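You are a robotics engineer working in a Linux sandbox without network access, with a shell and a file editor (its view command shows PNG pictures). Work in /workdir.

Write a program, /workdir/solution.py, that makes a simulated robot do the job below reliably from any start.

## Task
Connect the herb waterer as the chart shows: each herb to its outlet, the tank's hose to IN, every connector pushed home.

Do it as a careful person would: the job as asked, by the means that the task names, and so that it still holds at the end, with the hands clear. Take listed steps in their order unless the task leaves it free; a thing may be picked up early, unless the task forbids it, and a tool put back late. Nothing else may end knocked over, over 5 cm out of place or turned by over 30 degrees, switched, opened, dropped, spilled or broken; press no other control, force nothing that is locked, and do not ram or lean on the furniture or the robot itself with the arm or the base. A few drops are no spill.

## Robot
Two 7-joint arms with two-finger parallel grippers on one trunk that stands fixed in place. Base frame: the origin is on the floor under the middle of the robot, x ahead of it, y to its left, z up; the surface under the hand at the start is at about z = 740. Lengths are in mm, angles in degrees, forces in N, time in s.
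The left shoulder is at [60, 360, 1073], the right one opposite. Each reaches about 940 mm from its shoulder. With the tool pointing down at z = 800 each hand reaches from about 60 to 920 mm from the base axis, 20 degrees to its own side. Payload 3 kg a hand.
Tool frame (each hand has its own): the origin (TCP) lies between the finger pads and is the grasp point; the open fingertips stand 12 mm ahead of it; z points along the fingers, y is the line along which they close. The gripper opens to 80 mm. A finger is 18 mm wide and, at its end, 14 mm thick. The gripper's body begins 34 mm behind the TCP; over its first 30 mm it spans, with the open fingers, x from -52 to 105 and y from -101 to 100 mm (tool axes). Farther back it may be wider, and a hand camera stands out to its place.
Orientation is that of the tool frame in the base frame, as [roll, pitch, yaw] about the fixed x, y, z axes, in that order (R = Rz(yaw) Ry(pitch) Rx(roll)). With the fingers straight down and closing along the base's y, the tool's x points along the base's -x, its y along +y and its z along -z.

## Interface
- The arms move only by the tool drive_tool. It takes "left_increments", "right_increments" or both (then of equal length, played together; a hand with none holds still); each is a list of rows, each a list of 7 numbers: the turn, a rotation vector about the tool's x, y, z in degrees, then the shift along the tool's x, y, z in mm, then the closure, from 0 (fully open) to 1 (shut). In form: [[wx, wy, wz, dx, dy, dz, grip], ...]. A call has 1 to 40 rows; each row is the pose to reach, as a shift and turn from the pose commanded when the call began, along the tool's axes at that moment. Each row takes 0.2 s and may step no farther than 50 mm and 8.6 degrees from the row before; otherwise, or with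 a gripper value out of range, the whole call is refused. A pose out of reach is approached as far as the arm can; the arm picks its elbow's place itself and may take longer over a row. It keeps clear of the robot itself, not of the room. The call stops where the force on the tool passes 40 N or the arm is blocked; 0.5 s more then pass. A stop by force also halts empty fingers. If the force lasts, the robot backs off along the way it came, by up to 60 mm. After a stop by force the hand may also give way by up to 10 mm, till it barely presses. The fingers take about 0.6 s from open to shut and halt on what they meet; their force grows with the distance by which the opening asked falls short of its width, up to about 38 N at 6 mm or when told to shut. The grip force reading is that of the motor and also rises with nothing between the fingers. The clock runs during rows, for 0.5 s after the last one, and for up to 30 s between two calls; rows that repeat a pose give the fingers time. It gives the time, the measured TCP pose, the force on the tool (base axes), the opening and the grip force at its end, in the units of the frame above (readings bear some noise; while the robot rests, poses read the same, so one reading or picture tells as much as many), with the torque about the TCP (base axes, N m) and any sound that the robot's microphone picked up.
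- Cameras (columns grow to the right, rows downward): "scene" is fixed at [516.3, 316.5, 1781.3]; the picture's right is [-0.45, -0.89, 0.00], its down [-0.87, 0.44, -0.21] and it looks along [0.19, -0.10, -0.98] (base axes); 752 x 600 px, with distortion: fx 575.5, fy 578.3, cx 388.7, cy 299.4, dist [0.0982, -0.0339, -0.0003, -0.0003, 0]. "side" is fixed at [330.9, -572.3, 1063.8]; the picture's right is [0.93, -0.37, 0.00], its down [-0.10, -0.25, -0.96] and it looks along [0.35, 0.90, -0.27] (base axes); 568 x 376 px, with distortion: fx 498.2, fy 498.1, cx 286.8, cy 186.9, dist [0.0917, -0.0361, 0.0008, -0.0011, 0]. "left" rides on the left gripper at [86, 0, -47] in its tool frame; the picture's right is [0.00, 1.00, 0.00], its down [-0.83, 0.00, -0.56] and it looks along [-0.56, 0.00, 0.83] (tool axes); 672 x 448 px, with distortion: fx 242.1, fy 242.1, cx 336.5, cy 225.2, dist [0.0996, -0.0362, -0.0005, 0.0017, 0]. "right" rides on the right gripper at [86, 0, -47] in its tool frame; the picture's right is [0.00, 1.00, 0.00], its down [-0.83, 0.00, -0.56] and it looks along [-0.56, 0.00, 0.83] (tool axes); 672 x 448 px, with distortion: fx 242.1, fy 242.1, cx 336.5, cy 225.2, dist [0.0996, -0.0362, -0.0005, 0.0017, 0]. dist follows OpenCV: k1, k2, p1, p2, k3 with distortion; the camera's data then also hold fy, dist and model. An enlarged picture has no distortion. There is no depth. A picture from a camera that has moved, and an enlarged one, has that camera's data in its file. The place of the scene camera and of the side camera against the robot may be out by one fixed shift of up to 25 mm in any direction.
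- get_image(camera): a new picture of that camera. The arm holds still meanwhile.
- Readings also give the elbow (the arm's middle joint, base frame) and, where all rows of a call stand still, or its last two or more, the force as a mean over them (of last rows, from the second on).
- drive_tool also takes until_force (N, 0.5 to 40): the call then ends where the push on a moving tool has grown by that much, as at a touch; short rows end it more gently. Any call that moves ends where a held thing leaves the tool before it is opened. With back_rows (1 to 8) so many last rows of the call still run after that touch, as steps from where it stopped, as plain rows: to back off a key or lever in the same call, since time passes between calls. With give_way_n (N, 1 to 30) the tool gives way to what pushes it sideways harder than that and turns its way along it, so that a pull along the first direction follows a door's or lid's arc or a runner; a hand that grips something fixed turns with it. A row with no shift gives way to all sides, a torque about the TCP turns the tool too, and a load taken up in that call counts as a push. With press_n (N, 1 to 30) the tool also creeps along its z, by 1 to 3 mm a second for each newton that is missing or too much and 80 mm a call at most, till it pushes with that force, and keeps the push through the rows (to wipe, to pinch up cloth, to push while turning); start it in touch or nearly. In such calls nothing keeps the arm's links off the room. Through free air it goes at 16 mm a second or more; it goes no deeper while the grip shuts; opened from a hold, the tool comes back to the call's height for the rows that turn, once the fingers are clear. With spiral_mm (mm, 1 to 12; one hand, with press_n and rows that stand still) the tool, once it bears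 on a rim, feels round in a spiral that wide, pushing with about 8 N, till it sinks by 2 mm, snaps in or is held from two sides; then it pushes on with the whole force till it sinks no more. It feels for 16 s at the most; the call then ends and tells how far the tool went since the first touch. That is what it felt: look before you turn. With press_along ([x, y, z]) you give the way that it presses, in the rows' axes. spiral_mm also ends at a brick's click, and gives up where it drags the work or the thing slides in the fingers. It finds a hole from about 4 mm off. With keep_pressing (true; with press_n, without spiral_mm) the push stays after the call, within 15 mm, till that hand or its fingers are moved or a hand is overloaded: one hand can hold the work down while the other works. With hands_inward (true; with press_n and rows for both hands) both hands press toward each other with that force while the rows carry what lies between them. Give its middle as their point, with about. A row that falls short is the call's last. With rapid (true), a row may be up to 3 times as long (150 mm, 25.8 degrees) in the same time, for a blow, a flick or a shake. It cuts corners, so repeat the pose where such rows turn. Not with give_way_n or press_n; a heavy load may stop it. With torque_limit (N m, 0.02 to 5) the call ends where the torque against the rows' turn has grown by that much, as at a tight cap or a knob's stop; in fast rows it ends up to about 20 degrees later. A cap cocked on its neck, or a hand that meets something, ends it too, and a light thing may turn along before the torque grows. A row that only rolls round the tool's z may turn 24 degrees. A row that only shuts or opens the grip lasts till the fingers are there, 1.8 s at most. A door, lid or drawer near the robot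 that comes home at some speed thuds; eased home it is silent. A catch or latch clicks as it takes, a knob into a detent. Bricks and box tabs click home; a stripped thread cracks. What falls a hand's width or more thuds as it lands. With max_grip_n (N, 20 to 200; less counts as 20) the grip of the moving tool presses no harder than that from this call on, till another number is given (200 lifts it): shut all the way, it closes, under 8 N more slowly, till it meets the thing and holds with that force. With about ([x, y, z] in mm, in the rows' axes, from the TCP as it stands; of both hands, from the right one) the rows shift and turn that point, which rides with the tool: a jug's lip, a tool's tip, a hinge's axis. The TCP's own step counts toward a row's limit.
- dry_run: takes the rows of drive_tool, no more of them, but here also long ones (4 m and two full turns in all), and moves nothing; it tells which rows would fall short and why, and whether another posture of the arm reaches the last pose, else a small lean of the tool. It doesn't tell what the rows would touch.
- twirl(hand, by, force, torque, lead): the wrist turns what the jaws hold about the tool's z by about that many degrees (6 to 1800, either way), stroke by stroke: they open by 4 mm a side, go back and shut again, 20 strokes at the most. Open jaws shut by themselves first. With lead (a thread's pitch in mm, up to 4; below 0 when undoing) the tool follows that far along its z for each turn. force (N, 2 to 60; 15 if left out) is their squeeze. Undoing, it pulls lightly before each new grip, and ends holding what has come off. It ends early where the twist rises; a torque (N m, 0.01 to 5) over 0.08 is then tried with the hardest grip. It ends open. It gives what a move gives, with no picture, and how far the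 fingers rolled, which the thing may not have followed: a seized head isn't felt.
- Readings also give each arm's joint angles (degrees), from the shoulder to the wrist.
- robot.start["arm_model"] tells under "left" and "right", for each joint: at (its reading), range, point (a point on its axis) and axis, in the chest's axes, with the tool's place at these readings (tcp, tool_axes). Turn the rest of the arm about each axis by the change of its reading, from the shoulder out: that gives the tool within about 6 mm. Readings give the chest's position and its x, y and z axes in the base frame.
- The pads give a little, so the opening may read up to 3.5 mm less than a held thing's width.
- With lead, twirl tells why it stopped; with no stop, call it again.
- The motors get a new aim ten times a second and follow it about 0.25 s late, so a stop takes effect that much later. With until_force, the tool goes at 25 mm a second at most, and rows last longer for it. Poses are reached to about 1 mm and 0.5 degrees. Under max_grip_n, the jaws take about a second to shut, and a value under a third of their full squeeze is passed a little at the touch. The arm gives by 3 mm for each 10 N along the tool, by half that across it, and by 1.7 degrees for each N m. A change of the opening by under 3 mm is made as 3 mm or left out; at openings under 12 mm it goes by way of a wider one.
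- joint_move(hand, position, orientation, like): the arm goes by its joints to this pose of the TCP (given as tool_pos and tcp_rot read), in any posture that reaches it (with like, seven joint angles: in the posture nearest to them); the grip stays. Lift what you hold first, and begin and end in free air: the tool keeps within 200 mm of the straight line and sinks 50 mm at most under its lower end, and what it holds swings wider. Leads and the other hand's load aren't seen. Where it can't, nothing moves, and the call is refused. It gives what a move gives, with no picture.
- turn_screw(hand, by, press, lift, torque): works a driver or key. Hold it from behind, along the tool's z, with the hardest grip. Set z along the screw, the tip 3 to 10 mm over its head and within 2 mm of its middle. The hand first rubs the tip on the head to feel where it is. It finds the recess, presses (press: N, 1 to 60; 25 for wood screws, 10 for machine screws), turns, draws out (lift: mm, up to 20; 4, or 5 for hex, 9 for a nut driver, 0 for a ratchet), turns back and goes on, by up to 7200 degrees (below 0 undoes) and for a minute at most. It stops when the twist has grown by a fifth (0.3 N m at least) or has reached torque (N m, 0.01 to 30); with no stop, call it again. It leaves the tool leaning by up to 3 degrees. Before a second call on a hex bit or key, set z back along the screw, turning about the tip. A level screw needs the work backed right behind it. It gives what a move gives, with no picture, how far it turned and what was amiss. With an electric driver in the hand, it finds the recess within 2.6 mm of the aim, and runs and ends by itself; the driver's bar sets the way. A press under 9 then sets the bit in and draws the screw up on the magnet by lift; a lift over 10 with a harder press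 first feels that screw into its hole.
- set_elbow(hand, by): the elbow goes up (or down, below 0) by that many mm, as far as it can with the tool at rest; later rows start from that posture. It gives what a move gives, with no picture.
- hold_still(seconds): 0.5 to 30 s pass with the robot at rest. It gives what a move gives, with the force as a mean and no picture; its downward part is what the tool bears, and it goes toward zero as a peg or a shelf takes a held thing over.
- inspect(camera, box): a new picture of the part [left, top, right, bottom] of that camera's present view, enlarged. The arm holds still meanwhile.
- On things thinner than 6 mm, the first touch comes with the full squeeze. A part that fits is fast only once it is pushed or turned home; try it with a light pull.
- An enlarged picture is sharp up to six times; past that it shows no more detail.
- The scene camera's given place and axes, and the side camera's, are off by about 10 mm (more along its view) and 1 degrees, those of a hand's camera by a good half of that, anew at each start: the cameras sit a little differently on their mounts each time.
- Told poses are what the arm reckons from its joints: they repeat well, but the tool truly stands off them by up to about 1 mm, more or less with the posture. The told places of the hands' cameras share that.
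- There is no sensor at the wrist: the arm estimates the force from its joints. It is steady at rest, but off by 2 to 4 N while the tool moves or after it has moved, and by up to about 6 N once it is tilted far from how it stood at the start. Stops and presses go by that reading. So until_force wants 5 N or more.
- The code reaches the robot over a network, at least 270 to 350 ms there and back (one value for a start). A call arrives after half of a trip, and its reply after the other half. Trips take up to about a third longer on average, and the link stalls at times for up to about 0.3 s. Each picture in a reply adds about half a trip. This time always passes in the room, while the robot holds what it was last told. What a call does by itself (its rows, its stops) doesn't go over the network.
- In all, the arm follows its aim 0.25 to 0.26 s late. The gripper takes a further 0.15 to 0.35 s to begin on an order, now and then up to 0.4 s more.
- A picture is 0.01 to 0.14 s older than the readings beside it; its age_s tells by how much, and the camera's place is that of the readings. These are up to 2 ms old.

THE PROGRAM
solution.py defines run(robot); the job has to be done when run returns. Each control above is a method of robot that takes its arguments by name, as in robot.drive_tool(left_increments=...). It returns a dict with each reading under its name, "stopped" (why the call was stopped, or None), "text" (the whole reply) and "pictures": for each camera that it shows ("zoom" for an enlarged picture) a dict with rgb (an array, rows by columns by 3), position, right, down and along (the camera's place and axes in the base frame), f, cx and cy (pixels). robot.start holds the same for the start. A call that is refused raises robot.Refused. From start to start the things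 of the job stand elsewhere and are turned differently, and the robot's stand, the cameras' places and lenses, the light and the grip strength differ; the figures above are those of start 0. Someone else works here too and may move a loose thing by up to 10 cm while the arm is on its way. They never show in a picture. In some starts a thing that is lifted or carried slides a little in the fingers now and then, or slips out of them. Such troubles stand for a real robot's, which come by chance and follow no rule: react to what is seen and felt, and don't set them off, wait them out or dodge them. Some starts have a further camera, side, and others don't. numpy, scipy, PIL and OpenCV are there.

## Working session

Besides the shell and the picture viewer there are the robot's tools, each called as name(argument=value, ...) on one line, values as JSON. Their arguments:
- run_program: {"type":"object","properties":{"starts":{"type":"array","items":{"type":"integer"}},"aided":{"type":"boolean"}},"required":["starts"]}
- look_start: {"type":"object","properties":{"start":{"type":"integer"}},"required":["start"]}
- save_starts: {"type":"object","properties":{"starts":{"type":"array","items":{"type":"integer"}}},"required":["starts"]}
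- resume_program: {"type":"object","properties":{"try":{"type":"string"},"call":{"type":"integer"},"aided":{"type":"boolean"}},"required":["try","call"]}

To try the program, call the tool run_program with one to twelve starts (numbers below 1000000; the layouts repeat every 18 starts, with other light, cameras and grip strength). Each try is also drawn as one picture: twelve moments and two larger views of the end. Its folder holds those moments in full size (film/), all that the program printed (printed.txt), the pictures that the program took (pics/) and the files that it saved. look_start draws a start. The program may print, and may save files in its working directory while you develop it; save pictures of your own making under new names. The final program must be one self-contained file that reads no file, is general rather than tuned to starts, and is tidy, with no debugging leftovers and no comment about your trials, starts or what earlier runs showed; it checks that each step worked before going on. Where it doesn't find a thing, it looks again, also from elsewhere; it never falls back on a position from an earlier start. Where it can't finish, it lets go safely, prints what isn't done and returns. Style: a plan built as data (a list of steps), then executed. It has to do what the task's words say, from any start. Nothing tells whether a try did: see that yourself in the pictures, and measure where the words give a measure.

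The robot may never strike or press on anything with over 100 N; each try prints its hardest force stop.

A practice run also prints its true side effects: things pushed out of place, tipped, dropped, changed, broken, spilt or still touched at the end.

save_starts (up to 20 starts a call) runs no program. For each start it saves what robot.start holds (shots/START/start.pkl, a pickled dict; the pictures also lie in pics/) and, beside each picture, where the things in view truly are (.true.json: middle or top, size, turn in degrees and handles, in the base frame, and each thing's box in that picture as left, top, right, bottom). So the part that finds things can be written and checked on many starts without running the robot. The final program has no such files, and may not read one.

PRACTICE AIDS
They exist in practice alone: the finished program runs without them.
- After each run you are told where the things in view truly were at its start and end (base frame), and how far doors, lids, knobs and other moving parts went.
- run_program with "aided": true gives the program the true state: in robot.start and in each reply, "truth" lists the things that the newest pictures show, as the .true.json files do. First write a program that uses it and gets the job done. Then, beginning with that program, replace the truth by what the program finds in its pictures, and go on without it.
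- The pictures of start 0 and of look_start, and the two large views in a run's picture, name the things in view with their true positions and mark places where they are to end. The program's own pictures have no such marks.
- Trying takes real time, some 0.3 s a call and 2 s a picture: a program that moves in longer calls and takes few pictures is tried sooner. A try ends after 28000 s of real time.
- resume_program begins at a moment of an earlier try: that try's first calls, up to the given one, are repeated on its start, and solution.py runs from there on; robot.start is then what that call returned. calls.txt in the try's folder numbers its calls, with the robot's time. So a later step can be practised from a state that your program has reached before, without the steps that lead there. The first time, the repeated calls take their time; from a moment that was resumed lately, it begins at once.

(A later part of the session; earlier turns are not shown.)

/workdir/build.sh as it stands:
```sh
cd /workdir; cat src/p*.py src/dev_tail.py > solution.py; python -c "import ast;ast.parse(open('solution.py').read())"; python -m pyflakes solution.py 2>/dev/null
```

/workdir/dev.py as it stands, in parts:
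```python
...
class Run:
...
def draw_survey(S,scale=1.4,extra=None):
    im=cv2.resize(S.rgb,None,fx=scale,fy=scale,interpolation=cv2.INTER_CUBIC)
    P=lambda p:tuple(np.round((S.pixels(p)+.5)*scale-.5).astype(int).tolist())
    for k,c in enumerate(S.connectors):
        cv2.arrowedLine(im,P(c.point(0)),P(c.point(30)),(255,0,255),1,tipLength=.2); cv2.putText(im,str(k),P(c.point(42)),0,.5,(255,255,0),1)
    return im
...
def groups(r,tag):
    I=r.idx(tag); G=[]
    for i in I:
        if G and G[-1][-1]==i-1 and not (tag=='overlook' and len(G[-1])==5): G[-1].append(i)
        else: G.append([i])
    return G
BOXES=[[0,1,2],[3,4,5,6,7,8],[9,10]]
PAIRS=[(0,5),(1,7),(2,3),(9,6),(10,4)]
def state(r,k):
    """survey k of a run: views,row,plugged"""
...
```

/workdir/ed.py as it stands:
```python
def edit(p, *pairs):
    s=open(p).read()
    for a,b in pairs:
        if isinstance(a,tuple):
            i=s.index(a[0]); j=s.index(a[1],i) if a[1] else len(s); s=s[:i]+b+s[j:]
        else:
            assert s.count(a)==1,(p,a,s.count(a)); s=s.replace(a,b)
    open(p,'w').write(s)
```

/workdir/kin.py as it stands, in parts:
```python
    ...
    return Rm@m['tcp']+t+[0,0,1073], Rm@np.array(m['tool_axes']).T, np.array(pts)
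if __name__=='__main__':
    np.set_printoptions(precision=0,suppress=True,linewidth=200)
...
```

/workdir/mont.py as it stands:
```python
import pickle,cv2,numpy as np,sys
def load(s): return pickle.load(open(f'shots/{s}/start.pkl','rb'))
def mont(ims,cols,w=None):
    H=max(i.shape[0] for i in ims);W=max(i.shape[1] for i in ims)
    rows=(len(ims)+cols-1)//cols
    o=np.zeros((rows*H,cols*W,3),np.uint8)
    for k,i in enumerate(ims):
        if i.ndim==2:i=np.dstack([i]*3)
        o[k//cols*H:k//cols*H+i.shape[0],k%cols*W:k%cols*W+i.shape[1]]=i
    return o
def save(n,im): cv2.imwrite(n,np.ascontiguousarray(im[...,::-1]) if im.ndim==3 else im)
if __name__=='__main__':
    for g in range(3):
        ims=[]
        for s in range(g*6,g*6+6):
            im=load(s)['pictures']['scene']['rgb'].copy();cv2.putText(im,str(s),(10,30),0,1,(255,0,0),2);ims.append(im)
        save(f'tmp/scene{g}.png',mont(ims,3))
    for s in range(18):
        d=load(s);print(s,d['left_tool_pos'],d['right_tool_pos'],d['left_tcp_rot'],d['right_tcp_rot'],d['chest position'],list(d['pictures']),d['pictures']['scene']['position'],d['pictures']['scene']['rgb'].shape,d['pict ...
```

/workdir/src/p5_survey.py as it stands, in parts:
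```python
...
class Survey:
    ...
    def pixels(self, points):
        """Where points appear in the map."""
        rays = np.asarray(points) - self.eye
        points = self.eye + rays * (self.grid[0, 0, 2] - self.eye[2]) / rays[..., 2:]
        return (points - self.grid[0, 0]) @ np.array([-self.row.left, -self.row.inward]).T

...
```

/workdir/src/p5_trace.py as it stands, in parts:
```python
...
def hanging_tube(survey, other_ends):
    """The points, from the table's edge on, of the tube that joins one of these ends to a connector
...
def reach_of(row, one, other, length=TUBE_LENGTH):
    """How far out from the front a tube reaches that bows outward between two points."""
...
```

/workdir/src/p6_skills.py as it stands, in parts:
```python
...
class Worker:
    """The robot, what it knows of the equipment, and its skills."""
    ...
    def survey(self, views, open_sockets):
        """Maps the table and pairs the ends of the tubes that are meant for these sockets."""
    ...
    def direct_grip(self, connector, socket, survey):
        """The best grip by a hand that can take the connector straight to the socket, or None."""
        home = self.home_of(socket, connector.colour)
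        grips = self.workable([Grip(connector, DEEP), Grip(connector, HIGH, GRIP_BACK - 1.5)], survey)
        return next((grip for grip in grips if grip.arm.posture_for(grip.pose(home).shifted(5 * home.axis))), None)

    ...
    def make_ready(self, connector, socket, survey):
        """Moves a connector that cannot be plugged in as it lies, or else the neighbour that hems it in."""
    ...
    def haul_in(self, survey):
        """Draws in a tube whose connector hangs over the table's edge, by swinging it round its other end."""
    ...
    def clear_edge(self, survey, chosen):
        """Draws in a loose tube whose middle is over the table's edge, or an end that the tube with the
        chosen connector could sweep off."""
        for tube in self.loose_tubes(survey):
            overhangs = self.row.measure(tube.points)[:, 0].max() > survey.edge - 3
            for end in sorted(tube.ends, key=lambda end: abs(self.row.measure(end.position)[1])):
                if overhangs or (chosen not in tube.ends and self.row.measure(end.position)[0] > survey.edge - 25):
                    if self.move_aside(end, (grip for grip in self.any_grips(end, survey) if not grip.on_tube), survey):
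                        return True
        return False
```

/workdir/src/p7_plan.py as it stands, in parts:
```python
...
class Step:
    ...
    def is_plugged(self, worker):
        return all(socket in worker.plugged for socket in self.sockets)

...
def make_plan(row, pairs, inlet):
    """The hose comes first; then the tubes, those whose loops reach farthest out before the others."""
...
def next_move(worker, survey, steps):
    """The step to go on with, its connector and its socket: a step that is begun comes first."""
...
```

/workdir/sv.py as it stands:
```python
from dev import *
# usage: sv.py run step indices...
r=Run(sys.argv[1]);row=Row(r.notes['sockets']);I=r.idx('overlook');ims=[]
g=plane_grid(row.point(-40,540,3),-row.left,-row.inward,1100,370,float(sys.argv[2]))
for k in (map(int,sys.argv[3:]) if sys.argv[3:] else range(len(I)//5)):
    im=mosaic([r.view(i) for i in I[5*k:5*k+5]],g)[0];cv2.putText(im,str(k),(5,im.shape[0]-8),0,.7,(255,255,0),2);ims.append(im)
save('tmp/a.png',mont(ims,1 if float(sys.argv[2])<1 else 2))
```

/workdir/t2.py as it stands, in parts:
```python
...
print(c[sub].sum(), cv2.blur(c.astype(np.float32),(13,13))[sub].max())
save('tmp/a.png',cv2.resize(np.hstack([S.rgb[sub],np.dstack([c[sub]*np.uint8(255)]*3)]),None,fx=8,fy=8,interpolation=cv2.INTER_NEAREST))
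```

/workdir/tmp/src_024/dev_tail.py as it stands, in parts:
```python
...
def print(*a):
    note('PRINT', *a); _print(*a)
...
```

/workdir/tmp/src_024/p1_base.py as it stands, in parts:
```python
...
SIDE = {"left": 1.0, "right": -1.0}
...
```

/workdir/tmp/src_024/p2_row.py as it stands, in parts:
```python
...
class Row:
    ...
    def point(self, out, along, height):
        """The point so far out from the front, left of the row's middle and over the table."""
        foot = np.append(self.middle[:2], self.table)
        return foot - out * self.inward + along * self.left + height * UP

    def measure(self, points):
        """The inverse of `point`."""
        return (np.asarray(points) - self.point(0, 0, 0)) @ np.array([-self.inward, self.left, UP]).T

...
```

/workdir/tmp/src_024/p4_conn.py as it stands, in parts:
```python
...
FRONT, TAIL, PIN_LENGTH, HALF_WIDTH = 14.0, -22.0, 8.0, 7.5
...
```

```bash
cd /workdir && cat > t4.py <<'E'
from dev import *
class FakeArm(Arm):
    def __init__(s,name): s.name=name; s.side=SIDE[name]
def worker(row,pl):
    w=Worker.__new__(Worker); w.arms=[FakeArm('left'),FakeArm('right')]; w.active=w.arms[0]; w.row=row; w.boxes=BOXES
    w.tank=np.zeros((0,2)); w.pushed_back=[]; w.plugged=pl; w.tubes=[]; w.unpaired=[]; w.failed_at=[]; w.raked_at=[]
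    return w
def note(*a): print('   ',*a)
def decide(r,k,tubes=(),draw=None):
    views,row,pl=state(r,k); w=worker(row,pl); w.tubes=list(tubes)
    plan=make_plan(row,PAIRS,8)
    t=time.time()
    S=w.survey(views,[s for st in plan if st.colour=='green' and not st.is_plugged(w) for s in st.sockets])
    print(k,'plugged',list(pl),'n',len(S.connectors),'edge',round(S.edge),'sure',[round(t.sureness) for t in w.tubes],'unp',len(w.unpaired),'tank',S.tank.max(axis=0,initial=-999),'t %.1f'%(time.time()-t))
    p=hanging_tube(S,w.unpaired)
    if p is not None: print('   hanging',len(p),row.measure(p[[0,-1]]).ravel())
    steps=sorted([s for s in plan if not s.is_plugged(w)],key=lambda step: step.colour == "green" and not set(step.sockets) & set(w.plugged))
    t=time.time()
    c=None
    try:
        if steps:
            step,c,sock=next_move(w,S,steps)
            g=w.direct_grip(c,sock,S)
            print('   ->',step.name[:18],sock,row.measure(c.position),round(c.yaw),g and (g.arm.name,g.rise),'t %.1f'%(time.time()-t))
    except Trouble as e: print('   T',e)
    if draw is not None:
        im=draw_survey(S,1.0)
        for j,tb in enumerate(w.tubes):
            cv2.polylines(im,[np.round(S.pixels(tb.points)).astype(np.int32)],False,[(255,0,0),(0,255,255),(255,128,0),(255,255,255),(0,128,255),(0,255,0)][j],1)
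        if c: cv2.circle(im,tuple(np.round(S.pixels(c.position)).astype(int).tolist()),25,(255,255,0),2)
        cv2.putText(im,str(k),(5,370),0,.7,(255,255,0),2)
        draw.append(cv2.resize(im,None,fx=.75,fy=.75,interpolation=cv2.INTER_AREA))
    return w,S
if __name__=='__main__':
    r=Run(sys.argv[1]); ims=[]; tubes=[]
    ks=list(map(int,sys.argv[2:])) or range(len(groups(r,'overlook')))
    for k in ks:
        w,S=decide(r,k,tubes,ims); tubes=w.tubes
    save('tmp/a.png',mont(ims,2))
E
python t4.py 024_start119 0 1 2 3 4 5 6 7 8 9 10 12
```

```text
0 plugged [] n 11 edge 280 sure [26, 26, 48, 41, 48] unp 0 tank [  64. -399.] t 4.4
   -> the tank's hose to 8 [ 53.  -45.7   7.5] 81 None t 0.0
1 plugged [] n 11 edge 280 sure [80, 80, 90, 90, 90] unp 0 tank [  65. -399.] t 4.3
   -> the tank's hose to 8 [ 53.3 -46.4   7.5] 81 None t 0.0
2 plugged [] n 11 edge 280 sure [90, 90, 90, 90, 90] unp 0 tank [  65. -400.] t 4.3
   -> the tank's hose to 8 [ 53.2 -46.3   7.5] 80 None t 0.0
3 plugged [] n 11 edge 280 sure [90, 90, 90, 90, 90] unp 0 tank [  65. -400.] t 4.4
   -> the tank's hose to 8 [ 52.8 -46.6   7.5] 81 None t 0.0
4 plugged [] n 11 edge 279 sure [90, 90, 90, 90, 90] unp 0 tank [  64. -401.] t 4.5
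   -> the tank's hose to 8 [ 52.2 -43.9   7.5] 83 None t 0.0
5 plugged [] n 11 edge 280 sure [90, 90, 90, 90, 90] unp 0 tank [  65. -399.] t 5.0
   -> the tank's hose to 8 [136.3 -45.3   7.6] 98 ('right', 20.5) t 0.0
6 plugged [8] n 10 edge 279 sure [90, 90, 90, 90, 90] unp 0 tank [  64. -401.] t 4.2
   -> pot 2 to outlet 5  7 [ 217.  -208.8    7.6] 262 ('left', 20.5) t 0.1
7 plugged [8, 2] n 9 edge 280 sure [51, 61, 90, 85, 51] unp 0 tank [  64. -400.] t 4.5
   -> pot 3 to outlet 1  3 [ 211.  -303.6    7.6] 261 None t 0.0
8 plugged [8, 2] n 9 edge 279 sure [90, 90, 90, 90, 90] unp 0 tank [  64. -400.] t 5.0
   -> pot 3 to outlet 1  3 [ 210.4 -262.     7.6] 262 ('left', 20.5) t 0.0
9 plugged [8, 2, 3] n 8 edge 280 sure [59, 53, 76, 53] unp 0 tank [  65. -399.] t 3.9
   -> pot 4 to outlet 4  9 [ 200.  -311.6    7.5] 284 ('right', 20.5) t 0.1
10 plugged [8, 2, 3, 9] n 6 edge 279 sure [69, 59, 41] unp 1 tank [  64. -402.] t 3.1
   hanging 50 [ 276.9 -228.9    3.    41.2 -225.6   38.9]
   T the connector is not in sight
12 plugged [8, 2, 3, 9, 6, 1] n 4 edge 281 sure [15, 16] unp 1 tank [  69. -398.] t 2.3
   hanging 118 [ 276.5  141.8    3.   148.3 -224.4    7.2]
   -> pot 2 to outlet 5  7 [ 189.2 -239.5    7.5] 270 None t 0.0
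```

View /workdir/start0/pics/000_scene.png

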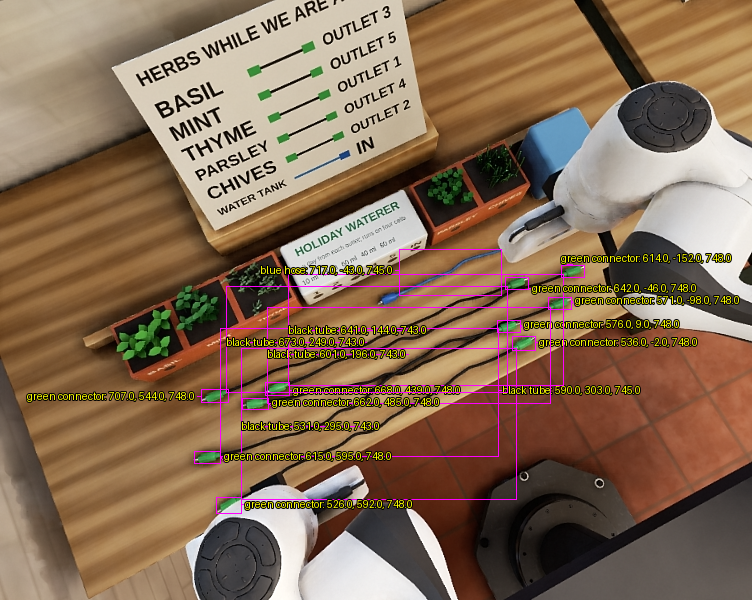

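View /workdir/tmp/a.png

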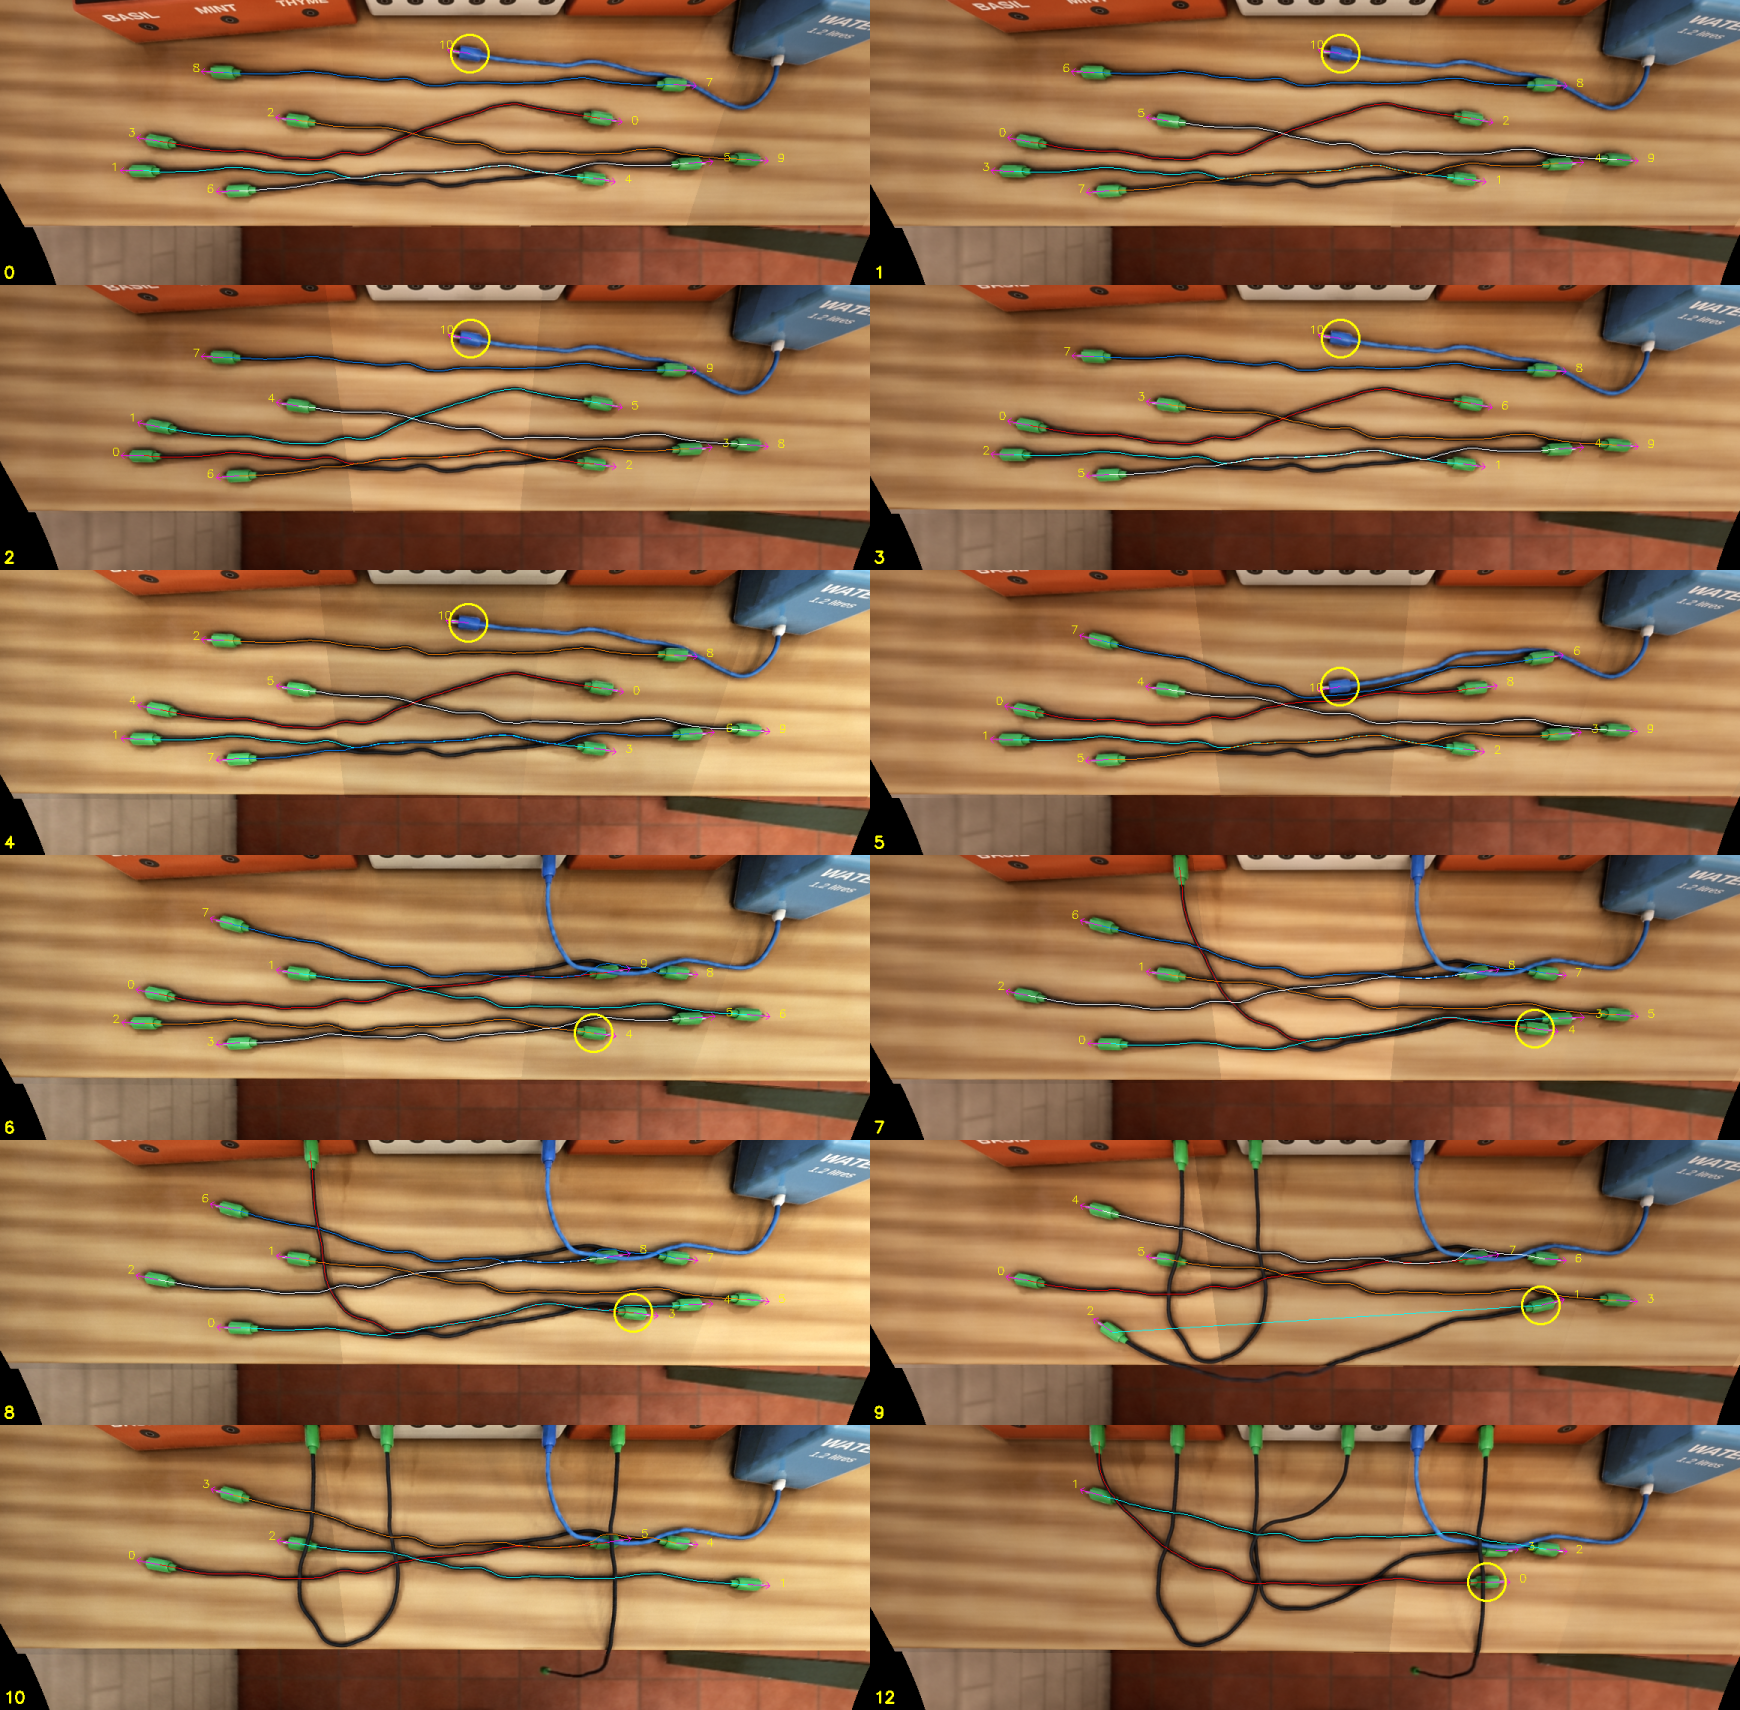

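```bash
cd /workdir && python - <<'E'
from ed import edit
edit('src/p6_skills.py',("""            overhangs = self.row.measure(tube.points)[:, 0].max() > survey.edge - 3
""","""            reach = (self.row.measure(tube.points)[:, 0].max() if len(tube.path)
                     else reach_of(self.row, *(end.point(TAIL) for end in tube.ends)))
            overhangs = reach > survey.edge - 3
"""))
E
cat > t5.py <<'E'
from t4 import *
def fake(w):
    w.relay=lambda grip,new: None
    w.take=lambda grip: None
    w.let_go=lambda arm: None
    w.rake=lambda *a: None
    for a in w.arms: a.glide=lambda *p,**k: None
r=Run('024_start119'); tubes=[]
for k in (8,9,10):
    w,S=decide(r,k,tubes); tubes=w.tubes; fake(w)
    t=time.time()
    print('  clear',w.clear_edge(S,S.connectors[0]),'haul',w.haul_in(S),time.time()-t)
r=Run('024_start114'); tubes=[]; ims=[]
for k in range(0,9):
    w,S=decide(r,k,tubes,ims); tubes=w.tubes; fake(w)
    t=time.time()
    print('  haul',w.haul_in(S),time.time()-t)
    plan=make_plan(w.row,PAIRS,8)
    steps=sorted([s for s in plan if not s.is_plugged(w)],key=lambda step: step.colour == "green" and not set(step.sockets) & set(w.plugged))
    try:
        step,c,sock=next_move(w,S,steps)
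        if not (c.colour=='green' and w.clear_edge(S,c)) and w.direct_grip(c,sock,S) is None: w.make_ready(c,sock,S)
    except Trouble as e: print(e)
    print('  ',time.time()-t)
save('tmp/a.png',mont(ims,2))
E
python t5.py 2>&1 | cut -c1-200
```

```text
8 plugged [8, 2] n 9 edge 279 sure [18, 41, 43, 35, 18] unp 0 tank [  64. -400.] t 4.7
   -> pot 3 to outlet 1  3 [ 210.4 -262.     7.6] 262 ('left', 20.5) t 0.0
  clear False haul False 0.003725767135620117
9 plugged [8, 2, 3] n 8 edge 280 sure [58, 34, 76, 34] unp 0 tank [  65. -399.] t 4.0
   -> pot 4 to outlet 4  9 [ 200.  -311.6    7.5] 284 ('right', 20.5) t 0.1
  clear True haul False 0.37075328826904297
10 plugged [8, 2, 3, 9] n 6 edge 279 sure [70, 59, 42] unp 1 tank [  64. -402.] t 3.0
   hanging 50 [ 276.9 -228.9    3.    41.2 -225.6   38.9]
   T the connector is not in sight
  clear False haul True 0.28056907653808594
0 plugged [] n 11 edge 274 sure [47, 40, 23, 23, 51] unp 0 tank [  24. -401.] t 5.0
   -> the tank's hose to 8 [ 35.3 -47.5   7.5] 86 None t 0.0
  haul False 0.004793882369995117
   0.13346338272094727
1 plugged [] n 11 edge 274 sure [90, 90, 74, 74, 90] unp 0 tank [  23. -401.] t 4.3
   -> the tank's hose to 8 [ 34.7 -47.2   7.5] 86 None t 0.0
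  haul False 0.0031058788299560547
   0.11251950263977051
2 plugged [] n 11 edge 276 sure [90, 90, 90, 90, 90] unp 0 tank [  26. -400.] t 4.8
   -> the tank's hose to 8 [123.2 -44.7   7.6] 98 ('right', 20.5) t 0.0
  haul False 0.0035517215728759766
   0.0071713924407958984
3 plugged [8] n 10 edge 273 sure [90, 89, 90, 89, 90] unp 0 tank [  23. -399.] t 4.7
   -> pot 4 to outlet 4  9 [ 255.7 -275.1    7.6] 269 ('left', 15.7) t 0.1
  haul False 0.004350185394287109
   0.13852524757385254
4 plugged [8] n 10 edge 281 sure [90, 90, 90, 90, 90] unp 0 tank [  33. -402.] t 4.1
   -> pot 4 to outlet 4  9 [ 264.  -274.6    7.6] 270 ('left', 15.7) t 0.1
  haul False 0.0034105777740478516
   0.12753796577453613
5 plugged [8] n 10 edge 278 sure [90, 90, 90, 90, 90] unp 0 tank [  25. -401.] t 4.2
   -> pot 3 to outlet 1  2 [244.4 313.6   7.6] 89 ('left', 15.7) t 0.1
  haul False 0.003419160842895508
   0.12532782554626465
6 plugged [8] n 10 edge 278 sure [84, 71, 71, 73, 80] unp 0 tank [  25. -402.] t 4.1
   -> pot 3 to outlet 1  2 [209.2 258.9   7.5] 92 ('left', 15.7) t 0.1
  haul False 0.0032355785369873047
   0.4579930305480957
7 plugged [8, 3] n 8 edge 276 sure [49, 43, 64, 58] unp 1 tank [  21. -402.] t 3.7
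   hanging 49 [273.1  54.3   3.   42.   62.7  39.9]
   T the connector is not in sight
  haul True 0.25800466537475586
the connector is not in sight
   0.2580842971801758
8 plugged [8, 3] n 8 edge 280 sure [46, 39, 68, 68] unp 1 tank [  17. -402.] t 3.6
   hanging 50 [276.8  47.8   3.   40.9  61.4  39.9]
   T the connector is not in sight
  haul True 0.2530806064605713
the connector is not in sight
   0.25316834449768066
```

```bash
cd /workdir && sh build.sh && python names.py | head; cp -r src tmp/src_025
```

```text
(no output)
```

run_program(starts=[114,119], aided=true)

```text
start 114: the program ran to its end; ended at 940 s after 521 calls; force stops 2, the hardest at 40 N; side effects: none; picture: runs/025_start114/film.png
truly, at the start (base frame, mm): black tube middle [425.0, 253.0, 743.0]; green connector middle [427.0, 550.0, 748.0], turned 168.0 degrees; green connector middle [423.0, -44.0, 748.0], turned 175.0 degrees; black tube middle [507.0, 299.0, 744.0]; green connector middle [503.0, 595.0, 748.0], turned 138.0 degrees; green connector middle [475.0, 10.0, 748.0], turned -112.0 degrees; black tube middle [491.0, 202.0, 743.0]; green connector middle [463.0, 495.0, 748.0], turned 164.0 degrees; green connector middle [526.0, -90.0, 748.0], turned 170.0 degrees; black tube middle [555.0, 298.0, 743.0]; green connector middle [568.0, 594.0, 748.0], turned 156.0 degrees; green connector middle [543.0, 1.0, 748.0], turned 170.0 degrees; black tube middle [602.0, 189.0, 743.0]; green connector middle [628.0, 485.0, 748.0], turned 163.0 degrees; green connector middle [576.0, -106.0, 748.0], turned 171.0 degrees; blue hose middle [619.0, -35.0, 745.0]
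truly, at the end (base frame, mm): black tube middle [523.0, 322.0, 758.0]; green connector middle [667.0, 395.0, 780.0], turned 69.0 degrees; green connector middle [668.0, 302.0, 780.0], turned -177.0 degrees; black tube middle [537.0, 322.0, 755.0]; green connector middle [667.0, 494.0, 779.0], turned -20.0 degrees; green connector middle [668.0, 150.0, 780.0], turned -101.0 degrees; black tube middle [518.0, 95.0, 757.0]; green connector middle [668.0, 188.0, 780.0], turned 22.0 degrees; green connector middle [668.0, 14.0, 780.0], turned -158.0 degrees; black tube middle [544.0, 398.0, 758.0]; green connector middle [668.0, 594.0, 780.0], turned 14.0 degrees; green connector middle [668.0, 226.0, 780.0], turned -173.0 degrees; black tube middle [542.0, 105.0, 755.0]; green connector middle [668.0, 264.0, 779.0], turned 89.0 degrees; green connector middle [667.0, -85.0, 780.0], turned -137.0 degrees; blue hose middle [580.0, -53.0, 753.0]
pot 5 to outlet 2 (from the left): the left hand was stopped: stopped in row 6 (left hand): the held thing left the tool; the commanded pose is now the measured one
All connectors are home.

start 119: the program ran to its end; ended at 1101 s after 592 calls; force stops 3, the hardest at 40 N; side effects: none; picture: runs/025_start119/film.png
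truly, at the start (base frame, mm): black tube middle [564.0, 51.0, 743.0]; green connector middle [547.0, 347.0, 748.0], turned 166.0 degrees; green connector middle [582.0, -245.0, 748.0], turned 179.0 degrees; black tube middle [572.0, 176.0, 744.0]; green connector middle [573.0, 473.0, 748.0], turned 163.0 degrees; green connector middle [562.0, -120.0, 748.0], turned -96.0 degrees; black tube middle [608.0, -26.0, 744.0]; green connector middle [639.0, 269.0, 748.0], turned -66.0 degrees; green connector middle [588.0, -322.0, 748.0], turned 172.0 degrees; black tube middle [620.0, 160.0, 743.0]; green connector middle [612.0, 451.0, 748.0], turned 144.0 degrees; green connector middle [642.0, -129.0, 748.0], turned 159.0 degrees; black tube middle [695.0, 71.0, 743.0]; green connector middle [703.0, 367.0, 748.0], turned 166.0 degrees; green connector middle [686.0, -226.0, 748.0], turned 174.0 degrees; blue hose middle [699.0, -182.0, 745.0]
truly, at the end (base frame, mm): black tube middle [662.0, 112.0, 763.0]; green connector middle [764.0, 246.0, 780.0], turned 92.0 degrees; green connector middle [768.0, 150.0, 780.0], turned -144.0 degrees; black tube middle [641.0, 180.0, 760.0]; green connector middle [766.0, 346.0, 780.0], turned 13.0 degrees; green connector middle [768.0, -2.0, 780.0], turned -172.0 degrees; black tube middle [636.0, 5.0, 759.0]; green connector middle [768.0, 37.0, 780.0], turned 90.0 degrees; green connector middle [768.0, -135.0, 780.0], turned 131.0 degrees; black tube middle [650.0, 237.0, 756.0]; green connector middle [767.0, 446.0, 780.0], turned -7.0 degrees; green connector middle [768.0, 74.0, 780.0], turned 165.0 degrees; black tube middle [644.0, -38.0, 756.0]; green connector middle [768.0, 112.0, 780.0], turned 42.0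 degrees; green connector middle [768.0, -235.0, 780.0], turned 177.0 degrees; blue hose middle [679.0, -196.0, 752.0]
All connectors are home.
```

```bash
cd /workdir && cut -c1-170 runs/025_start114/events.txt | grep -v -E '\] (close|gripped|carry)' | head -90
```

```text
[55 p29 t81] push back [3, 4, 5, 6, 7, 8] [7.3 7.5 7.7 7.7 7.9 8. ] left [ 31.8 -53.   44.5] [ 1.2 33.  -0.1] F[-0.7  1.9 -0.4] o0.0
[56 p29 t86] push 33.00 [] [ 2.3 -0.5  2.5] 0.00 [-1.1  2.2 -0.1] [-0.3  0.  -0.2]
[64 p34 t92] moved [3, 4, 5, 6, 7, 8] [11.2 11.5 11.8 12.2 12.5 12.9  0.2  0.2  0.2  0.2  0.2  0.2]
[67 p34 t102] push back [0, 1, 2] [-0.9  1.6  4.3] left [ 25.  254.4  43.7] [ 2.3 32.8  0.3] F[0.1 0.9 0.2] o0.0
[68 p34 t109] push 33.00 [] [9.9 0.7 1.9] -0.10 [-0.7  0.7  0. ] [-0.2  0.2 -0.1]
[76 p39 t115] moved [0, 1, 2] [11.4 13.1 14.9 -0.3 -0.3 -0.2]
[79 p39 t124] push back [3, 4, 5, 6, 7, 8] [ 5.2  4.1  3.1  1.9  0.9 -0.5] left [ 25.7 -52.9  43.8] [ 0.2 33.3 -0.3] F[-0.2  1.4  0.5] o0.0
[80 p39 t131] push 33.00 [] [ 1.3 -0.7 -1.3] -0.60 [-2.6  1.6  0.8] [-0.1  0.1 -0.1]
[88 p44 t137] moved [3, 4, 5, 6, 7, 8] [8.8 7.8 6.8 5.8 4.8 3.5 3.  3.  3.  3.  3.  2.9]
[91 p44 t146] push back [9, 10] [5.3 6.5] left [  29.5 -226.5   44.3] [ 1.1 32.6 -0.2] F[-0.3  1.1 -0.7] o0.0
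[92 p44 t152] push 33.00 [] [-5.  -4.  -3.7] -1.20 [-3.3  1.2 -0.3] [-0.1 -0.1  0.1]
[100 p49 t158] MOVE the tank's hose t 8 [ 44.3 -48.7   7.5] 86 [47, 38, 32, 32, 50] 11 283.00
[100 p49 t158] rake [ 29.1 -52.6  19.5] left
[112 p54 t183] MOVE the tank's hose t 8 [126.2 -48.8   7.6] 99 [90, 90, 88, 88, 90] 11 281.00
[128 p59 t218] held [ 0.1  0.3 -0.3] -0.01 -3.64 -0.07 0.83 box [-2.3 -1.  -0. ] -0.24
[131 p59 t228] push 30.00 ['heard: snap'] [-0.   0.6  0.4] -0.24 [-5.   0.2 -2.8] [ 0.2 -0.3  0.1]
[135 p60 t234] gap -0.36 [ 0.5 -0.5  0. ]
[142 p65 t242] MOVE pot 3 to outlet 1 2 [249.6 312.    7.5] 90 [90, 90, 90, 90, 90] 10 283.00
[156 p70 t273] held [0.  0.  0.4] 0.38 -1.16 0.26 0.75 box [-0.2 -0.1 -0.2] 0.35
[160 p70 t285] push 30.00 ['heard: snap'] [0.4 0.1 0.4] -0.76 [-4.  -1.1 -0.3] [-0.3 -0.1 -0. ]
[168 p71 t302] gap -0.23 [0.1 0.3 0. ]
[174 p76 t305] MOVE pot 3 to outlet 1 3 [ 262.9 -292.9    7.6] 280 [86, 90, 90, 90, 86] 9 283.00
[188 p81 t335] held [ 0.  -0.  -0.2] -0.09 -0.43 -0.13 0.88 box [ 0.4 -0.1  0.3] -0.10
[192 p81 t347] push 30.00 ['heard: snap'] [-0.1 -0.3  0.5] -0.13 [-1.5  1.   0. ] [-0.2 -0.  -0.1]
[196 p82 t353] gap -0.25 [-0.6 -0.3  0. ]
[202 p87 t356] MOVE pot 2 to outlet 5 1 [172.9 357.    7.5] 88 [89, 90, 90, 89] 8 281.00
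[217 p92 t386] held [ 0.   0.3 -0. ] 0.26 -0.98 0.11 0.77 box [ 0.6  0.2 -0.1] 0.37
[220 p92 t398] push 30.00 ['heard: snap'] [ 3.8  2.4 -0.3] -0.48 [-2.5  3.8  1.6] [-0.3 -0.  -0.1]
[224 p93 t403] gap 0.47 [4.  1.5 0. ]
[230 p98 t407] moved [0, 1, 2] [ 8.5  3.2 -2.   2.9  2.8  2.7]
[230 p98 t407] MOVE pot 2 to outlet 5 7 [ 194.6 -240.3    7.5] 260 [90, 88, 90, 88] 7 279.00
[244 p103 t436] held [ 0.   0.2 -0.1] 0.07 -0.20 -0.29 0.81 box [-0.1 -0.3 -0.1] 0.14
[248 p103 t449] push 30.00 ['heard: snap'] [ 0.6  0.3 -0.3] -0.50 [-3.2  3.   1.8] [-0.3  0.1 -0.1]
[252 p104 t455] gap -0.12 [-0.1 -0.5  0. ]
[258 p109 t458] MOVE pot 1 to outlet 3 0 [113.2 353.2   7.5] 87 [87, 90, 87] 6 279.00
[273 p114 t487] held [ 0.   0.1 -0.6] 0.18 -1.02 -0.05 0.79 box [-2.2 -0.2  0.1] 0.54
[276 p114 t498] push 30.00 ['heard: snap'] [ 1.  -0.4  0. ] -0.42 [-1.6  0.3 -0.1] [-0.1  0.  -0. ]
[280 p115 t504] gap -0.10 [ 0.8 -0.5  0. ]
[286 p120 t508] MOVE pot 1 to outlet 3 5 [ 138.6 -126.6    7.6] 276 [63, 87, 63] 5 279.00
[286 p120 t508] rake [ 123.5 -122.7   19.5] left
[298 p125 t529] MOVE pot 1 to outlet 3 5 [ 166.6 -129.4    7.6] 268 [85, 90, 85] 5 279.00
[313 p130 t559] held [-0.   0.1 -0.2] 0.20 0.02 0.16 0.85 box [ 0.5  0.1 -0.1] 0.14
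[317 p130 t572] push 30.00 ['heard: snap'] [ 1.1  0.3 -0.1] -0.58 [0.6 0.8 0.3] [-0.2  0.2 -0.1]
[325 p131 t588] gap 0.11 [-0.1 -0.   0. ]
[331 p136 t591] MOVE pot 4 to outlet 4 9 [ 151.2 -330.3    7.5] 272 [90, 90] 4 279.00
[346 p141 t620] held [ 0.   0.2 -0.2] 0.00 -0.54 0.27 0.86 box [ 1.2 -0.7 -0.3] -0.05
[350 p141 t632] push 30.00 ['heard: snap'] [ 0.  -0.2 -0.3] -0.74 [-3.1  2.1  0.7] [-0.3 -0.1 -0.2]
[354 p142 t638] gap 0.71 [0.1 0.3 0. ]
[357 p142 t645] regrip left [  22.4 -226.4   45.8] [-0.2 30.8 -0.2] F[-0.2  1.   0.8] o14.3
[359 p142 t651] push 33.00 [] [ 0.7 -0.6 -0.2] -0.10 [-3.1  2.   0.4] [-0.1  0.1 -0. ]
[363 p143 t657] gap -0.12 [0.1 0.  0. ]
[369 p148 t660] MOVE pot 4 to outlet 4 6 [222.6 247.    7.5] 91 [90, 90] 3 279.00
[384 p153 t690] held [-0.   0.2 -0.7] -0.00 0.25 0.09 0.81 box [ 0.4  0.3 -0.5] 0.14
[388 p153 t702] push 30.00 ['heard: snap'] [-1.  -0.4 -0.2] -0.15 [-4.2  0.3  2.3] [-0.3 -0.  -0.1]
[392 p154 t708] gap 0.23 [-0.4 -0.5  0. ]
[398 p159 t714] MOVE pot 5 to outlet 2 10 [ 109.1 -349.3    7.5] 277 [90] 2 279.00
[408 p161 t734] PRINT pot 5 to outlet 2 (from the left): the left hand was stopped: stopped in row 6 (left hand): the held thing left the tool; the commanded pose is now 
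[417 p166 t742] MOVE pot 5 to outlet 2 10 [ 136.2 -360.6    7.5] 266 [90] 2 279.00
[432 p171 t769] held [0.  0.1 0.3] 0.29 1.21 -0.22 0.85 box [-0.4 -0.4  0.3] -0.08
[436 p171 t783] push 30.00 ['heard: snap'] [ 5.1  0.1 -0.2] -0.19 [-0.8  0.8 -0.5] [-0.2 -0.  -0.1]
[440 p172 t789] gap -0.12 [-0.3 -0.3  0. ]
[446 p177 t792] MOVE pot 5 to outlet 2 4 [ 67.5 158.1   7.5] 71 [90] 1 279.00
[446 p177 t792] rake [ 70.6 118.1  15.8] left
[458 p182 t813] MOVE pot 5 to outlet 2 4 [147.8 159.4   7.6] 85 [90] 1 279.00
[474 p187 t842] held [-0.   0.1 -0.3] -0.07 -4.55 0.19 0.74 box [0.2 0.  0.5] -0.04
[478 p187 t855] push 30.00 ['heard: snap'] [ 0.8 -0.2 -0.6] -0.45 [-4.   2.3  1.3] [-0.3 -0.  -0.1]
[482 p188 t860] gap 0.34 [-0.4 -0.5  0. ]
[486 p189 t868] gap -0.15 [-1.3 -1.   0. ]
[490 p190 t876] gap 0.43 [ 2.3 -0.5  0. ]
[492 p191 t879] gap -0.12 [-0.3 -0.5  0. ]
[494 p192 t881] gap 0.33 [-0.9 -0.5  0. ]
[498 p193 t890] gap 0.01 [0.3 0.5 0. ]
[502 p194 t900] gap 0.52 [ 1.5 -1.   0. ]
[506 p195 t908] gap -0.03 [-1.3 -0.   0. ]
[508 p196 t910] gap 0.34 [-0.5 -0.3  0. ]
[512 p197 t919] gap 0.00 [0.  0.2 0. ]
[516 p198 t928] gap -0.09 [ 1.  -0.5  0. ]
[520 p199 t936] gap 0.10 [-0.8 -0.3  0. ]
[520 p199 t936] PRINT All connectors are home.
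```

```bash
cd /workdir && python sv.py 025_start114 1.3
```

```text
(no output)
```

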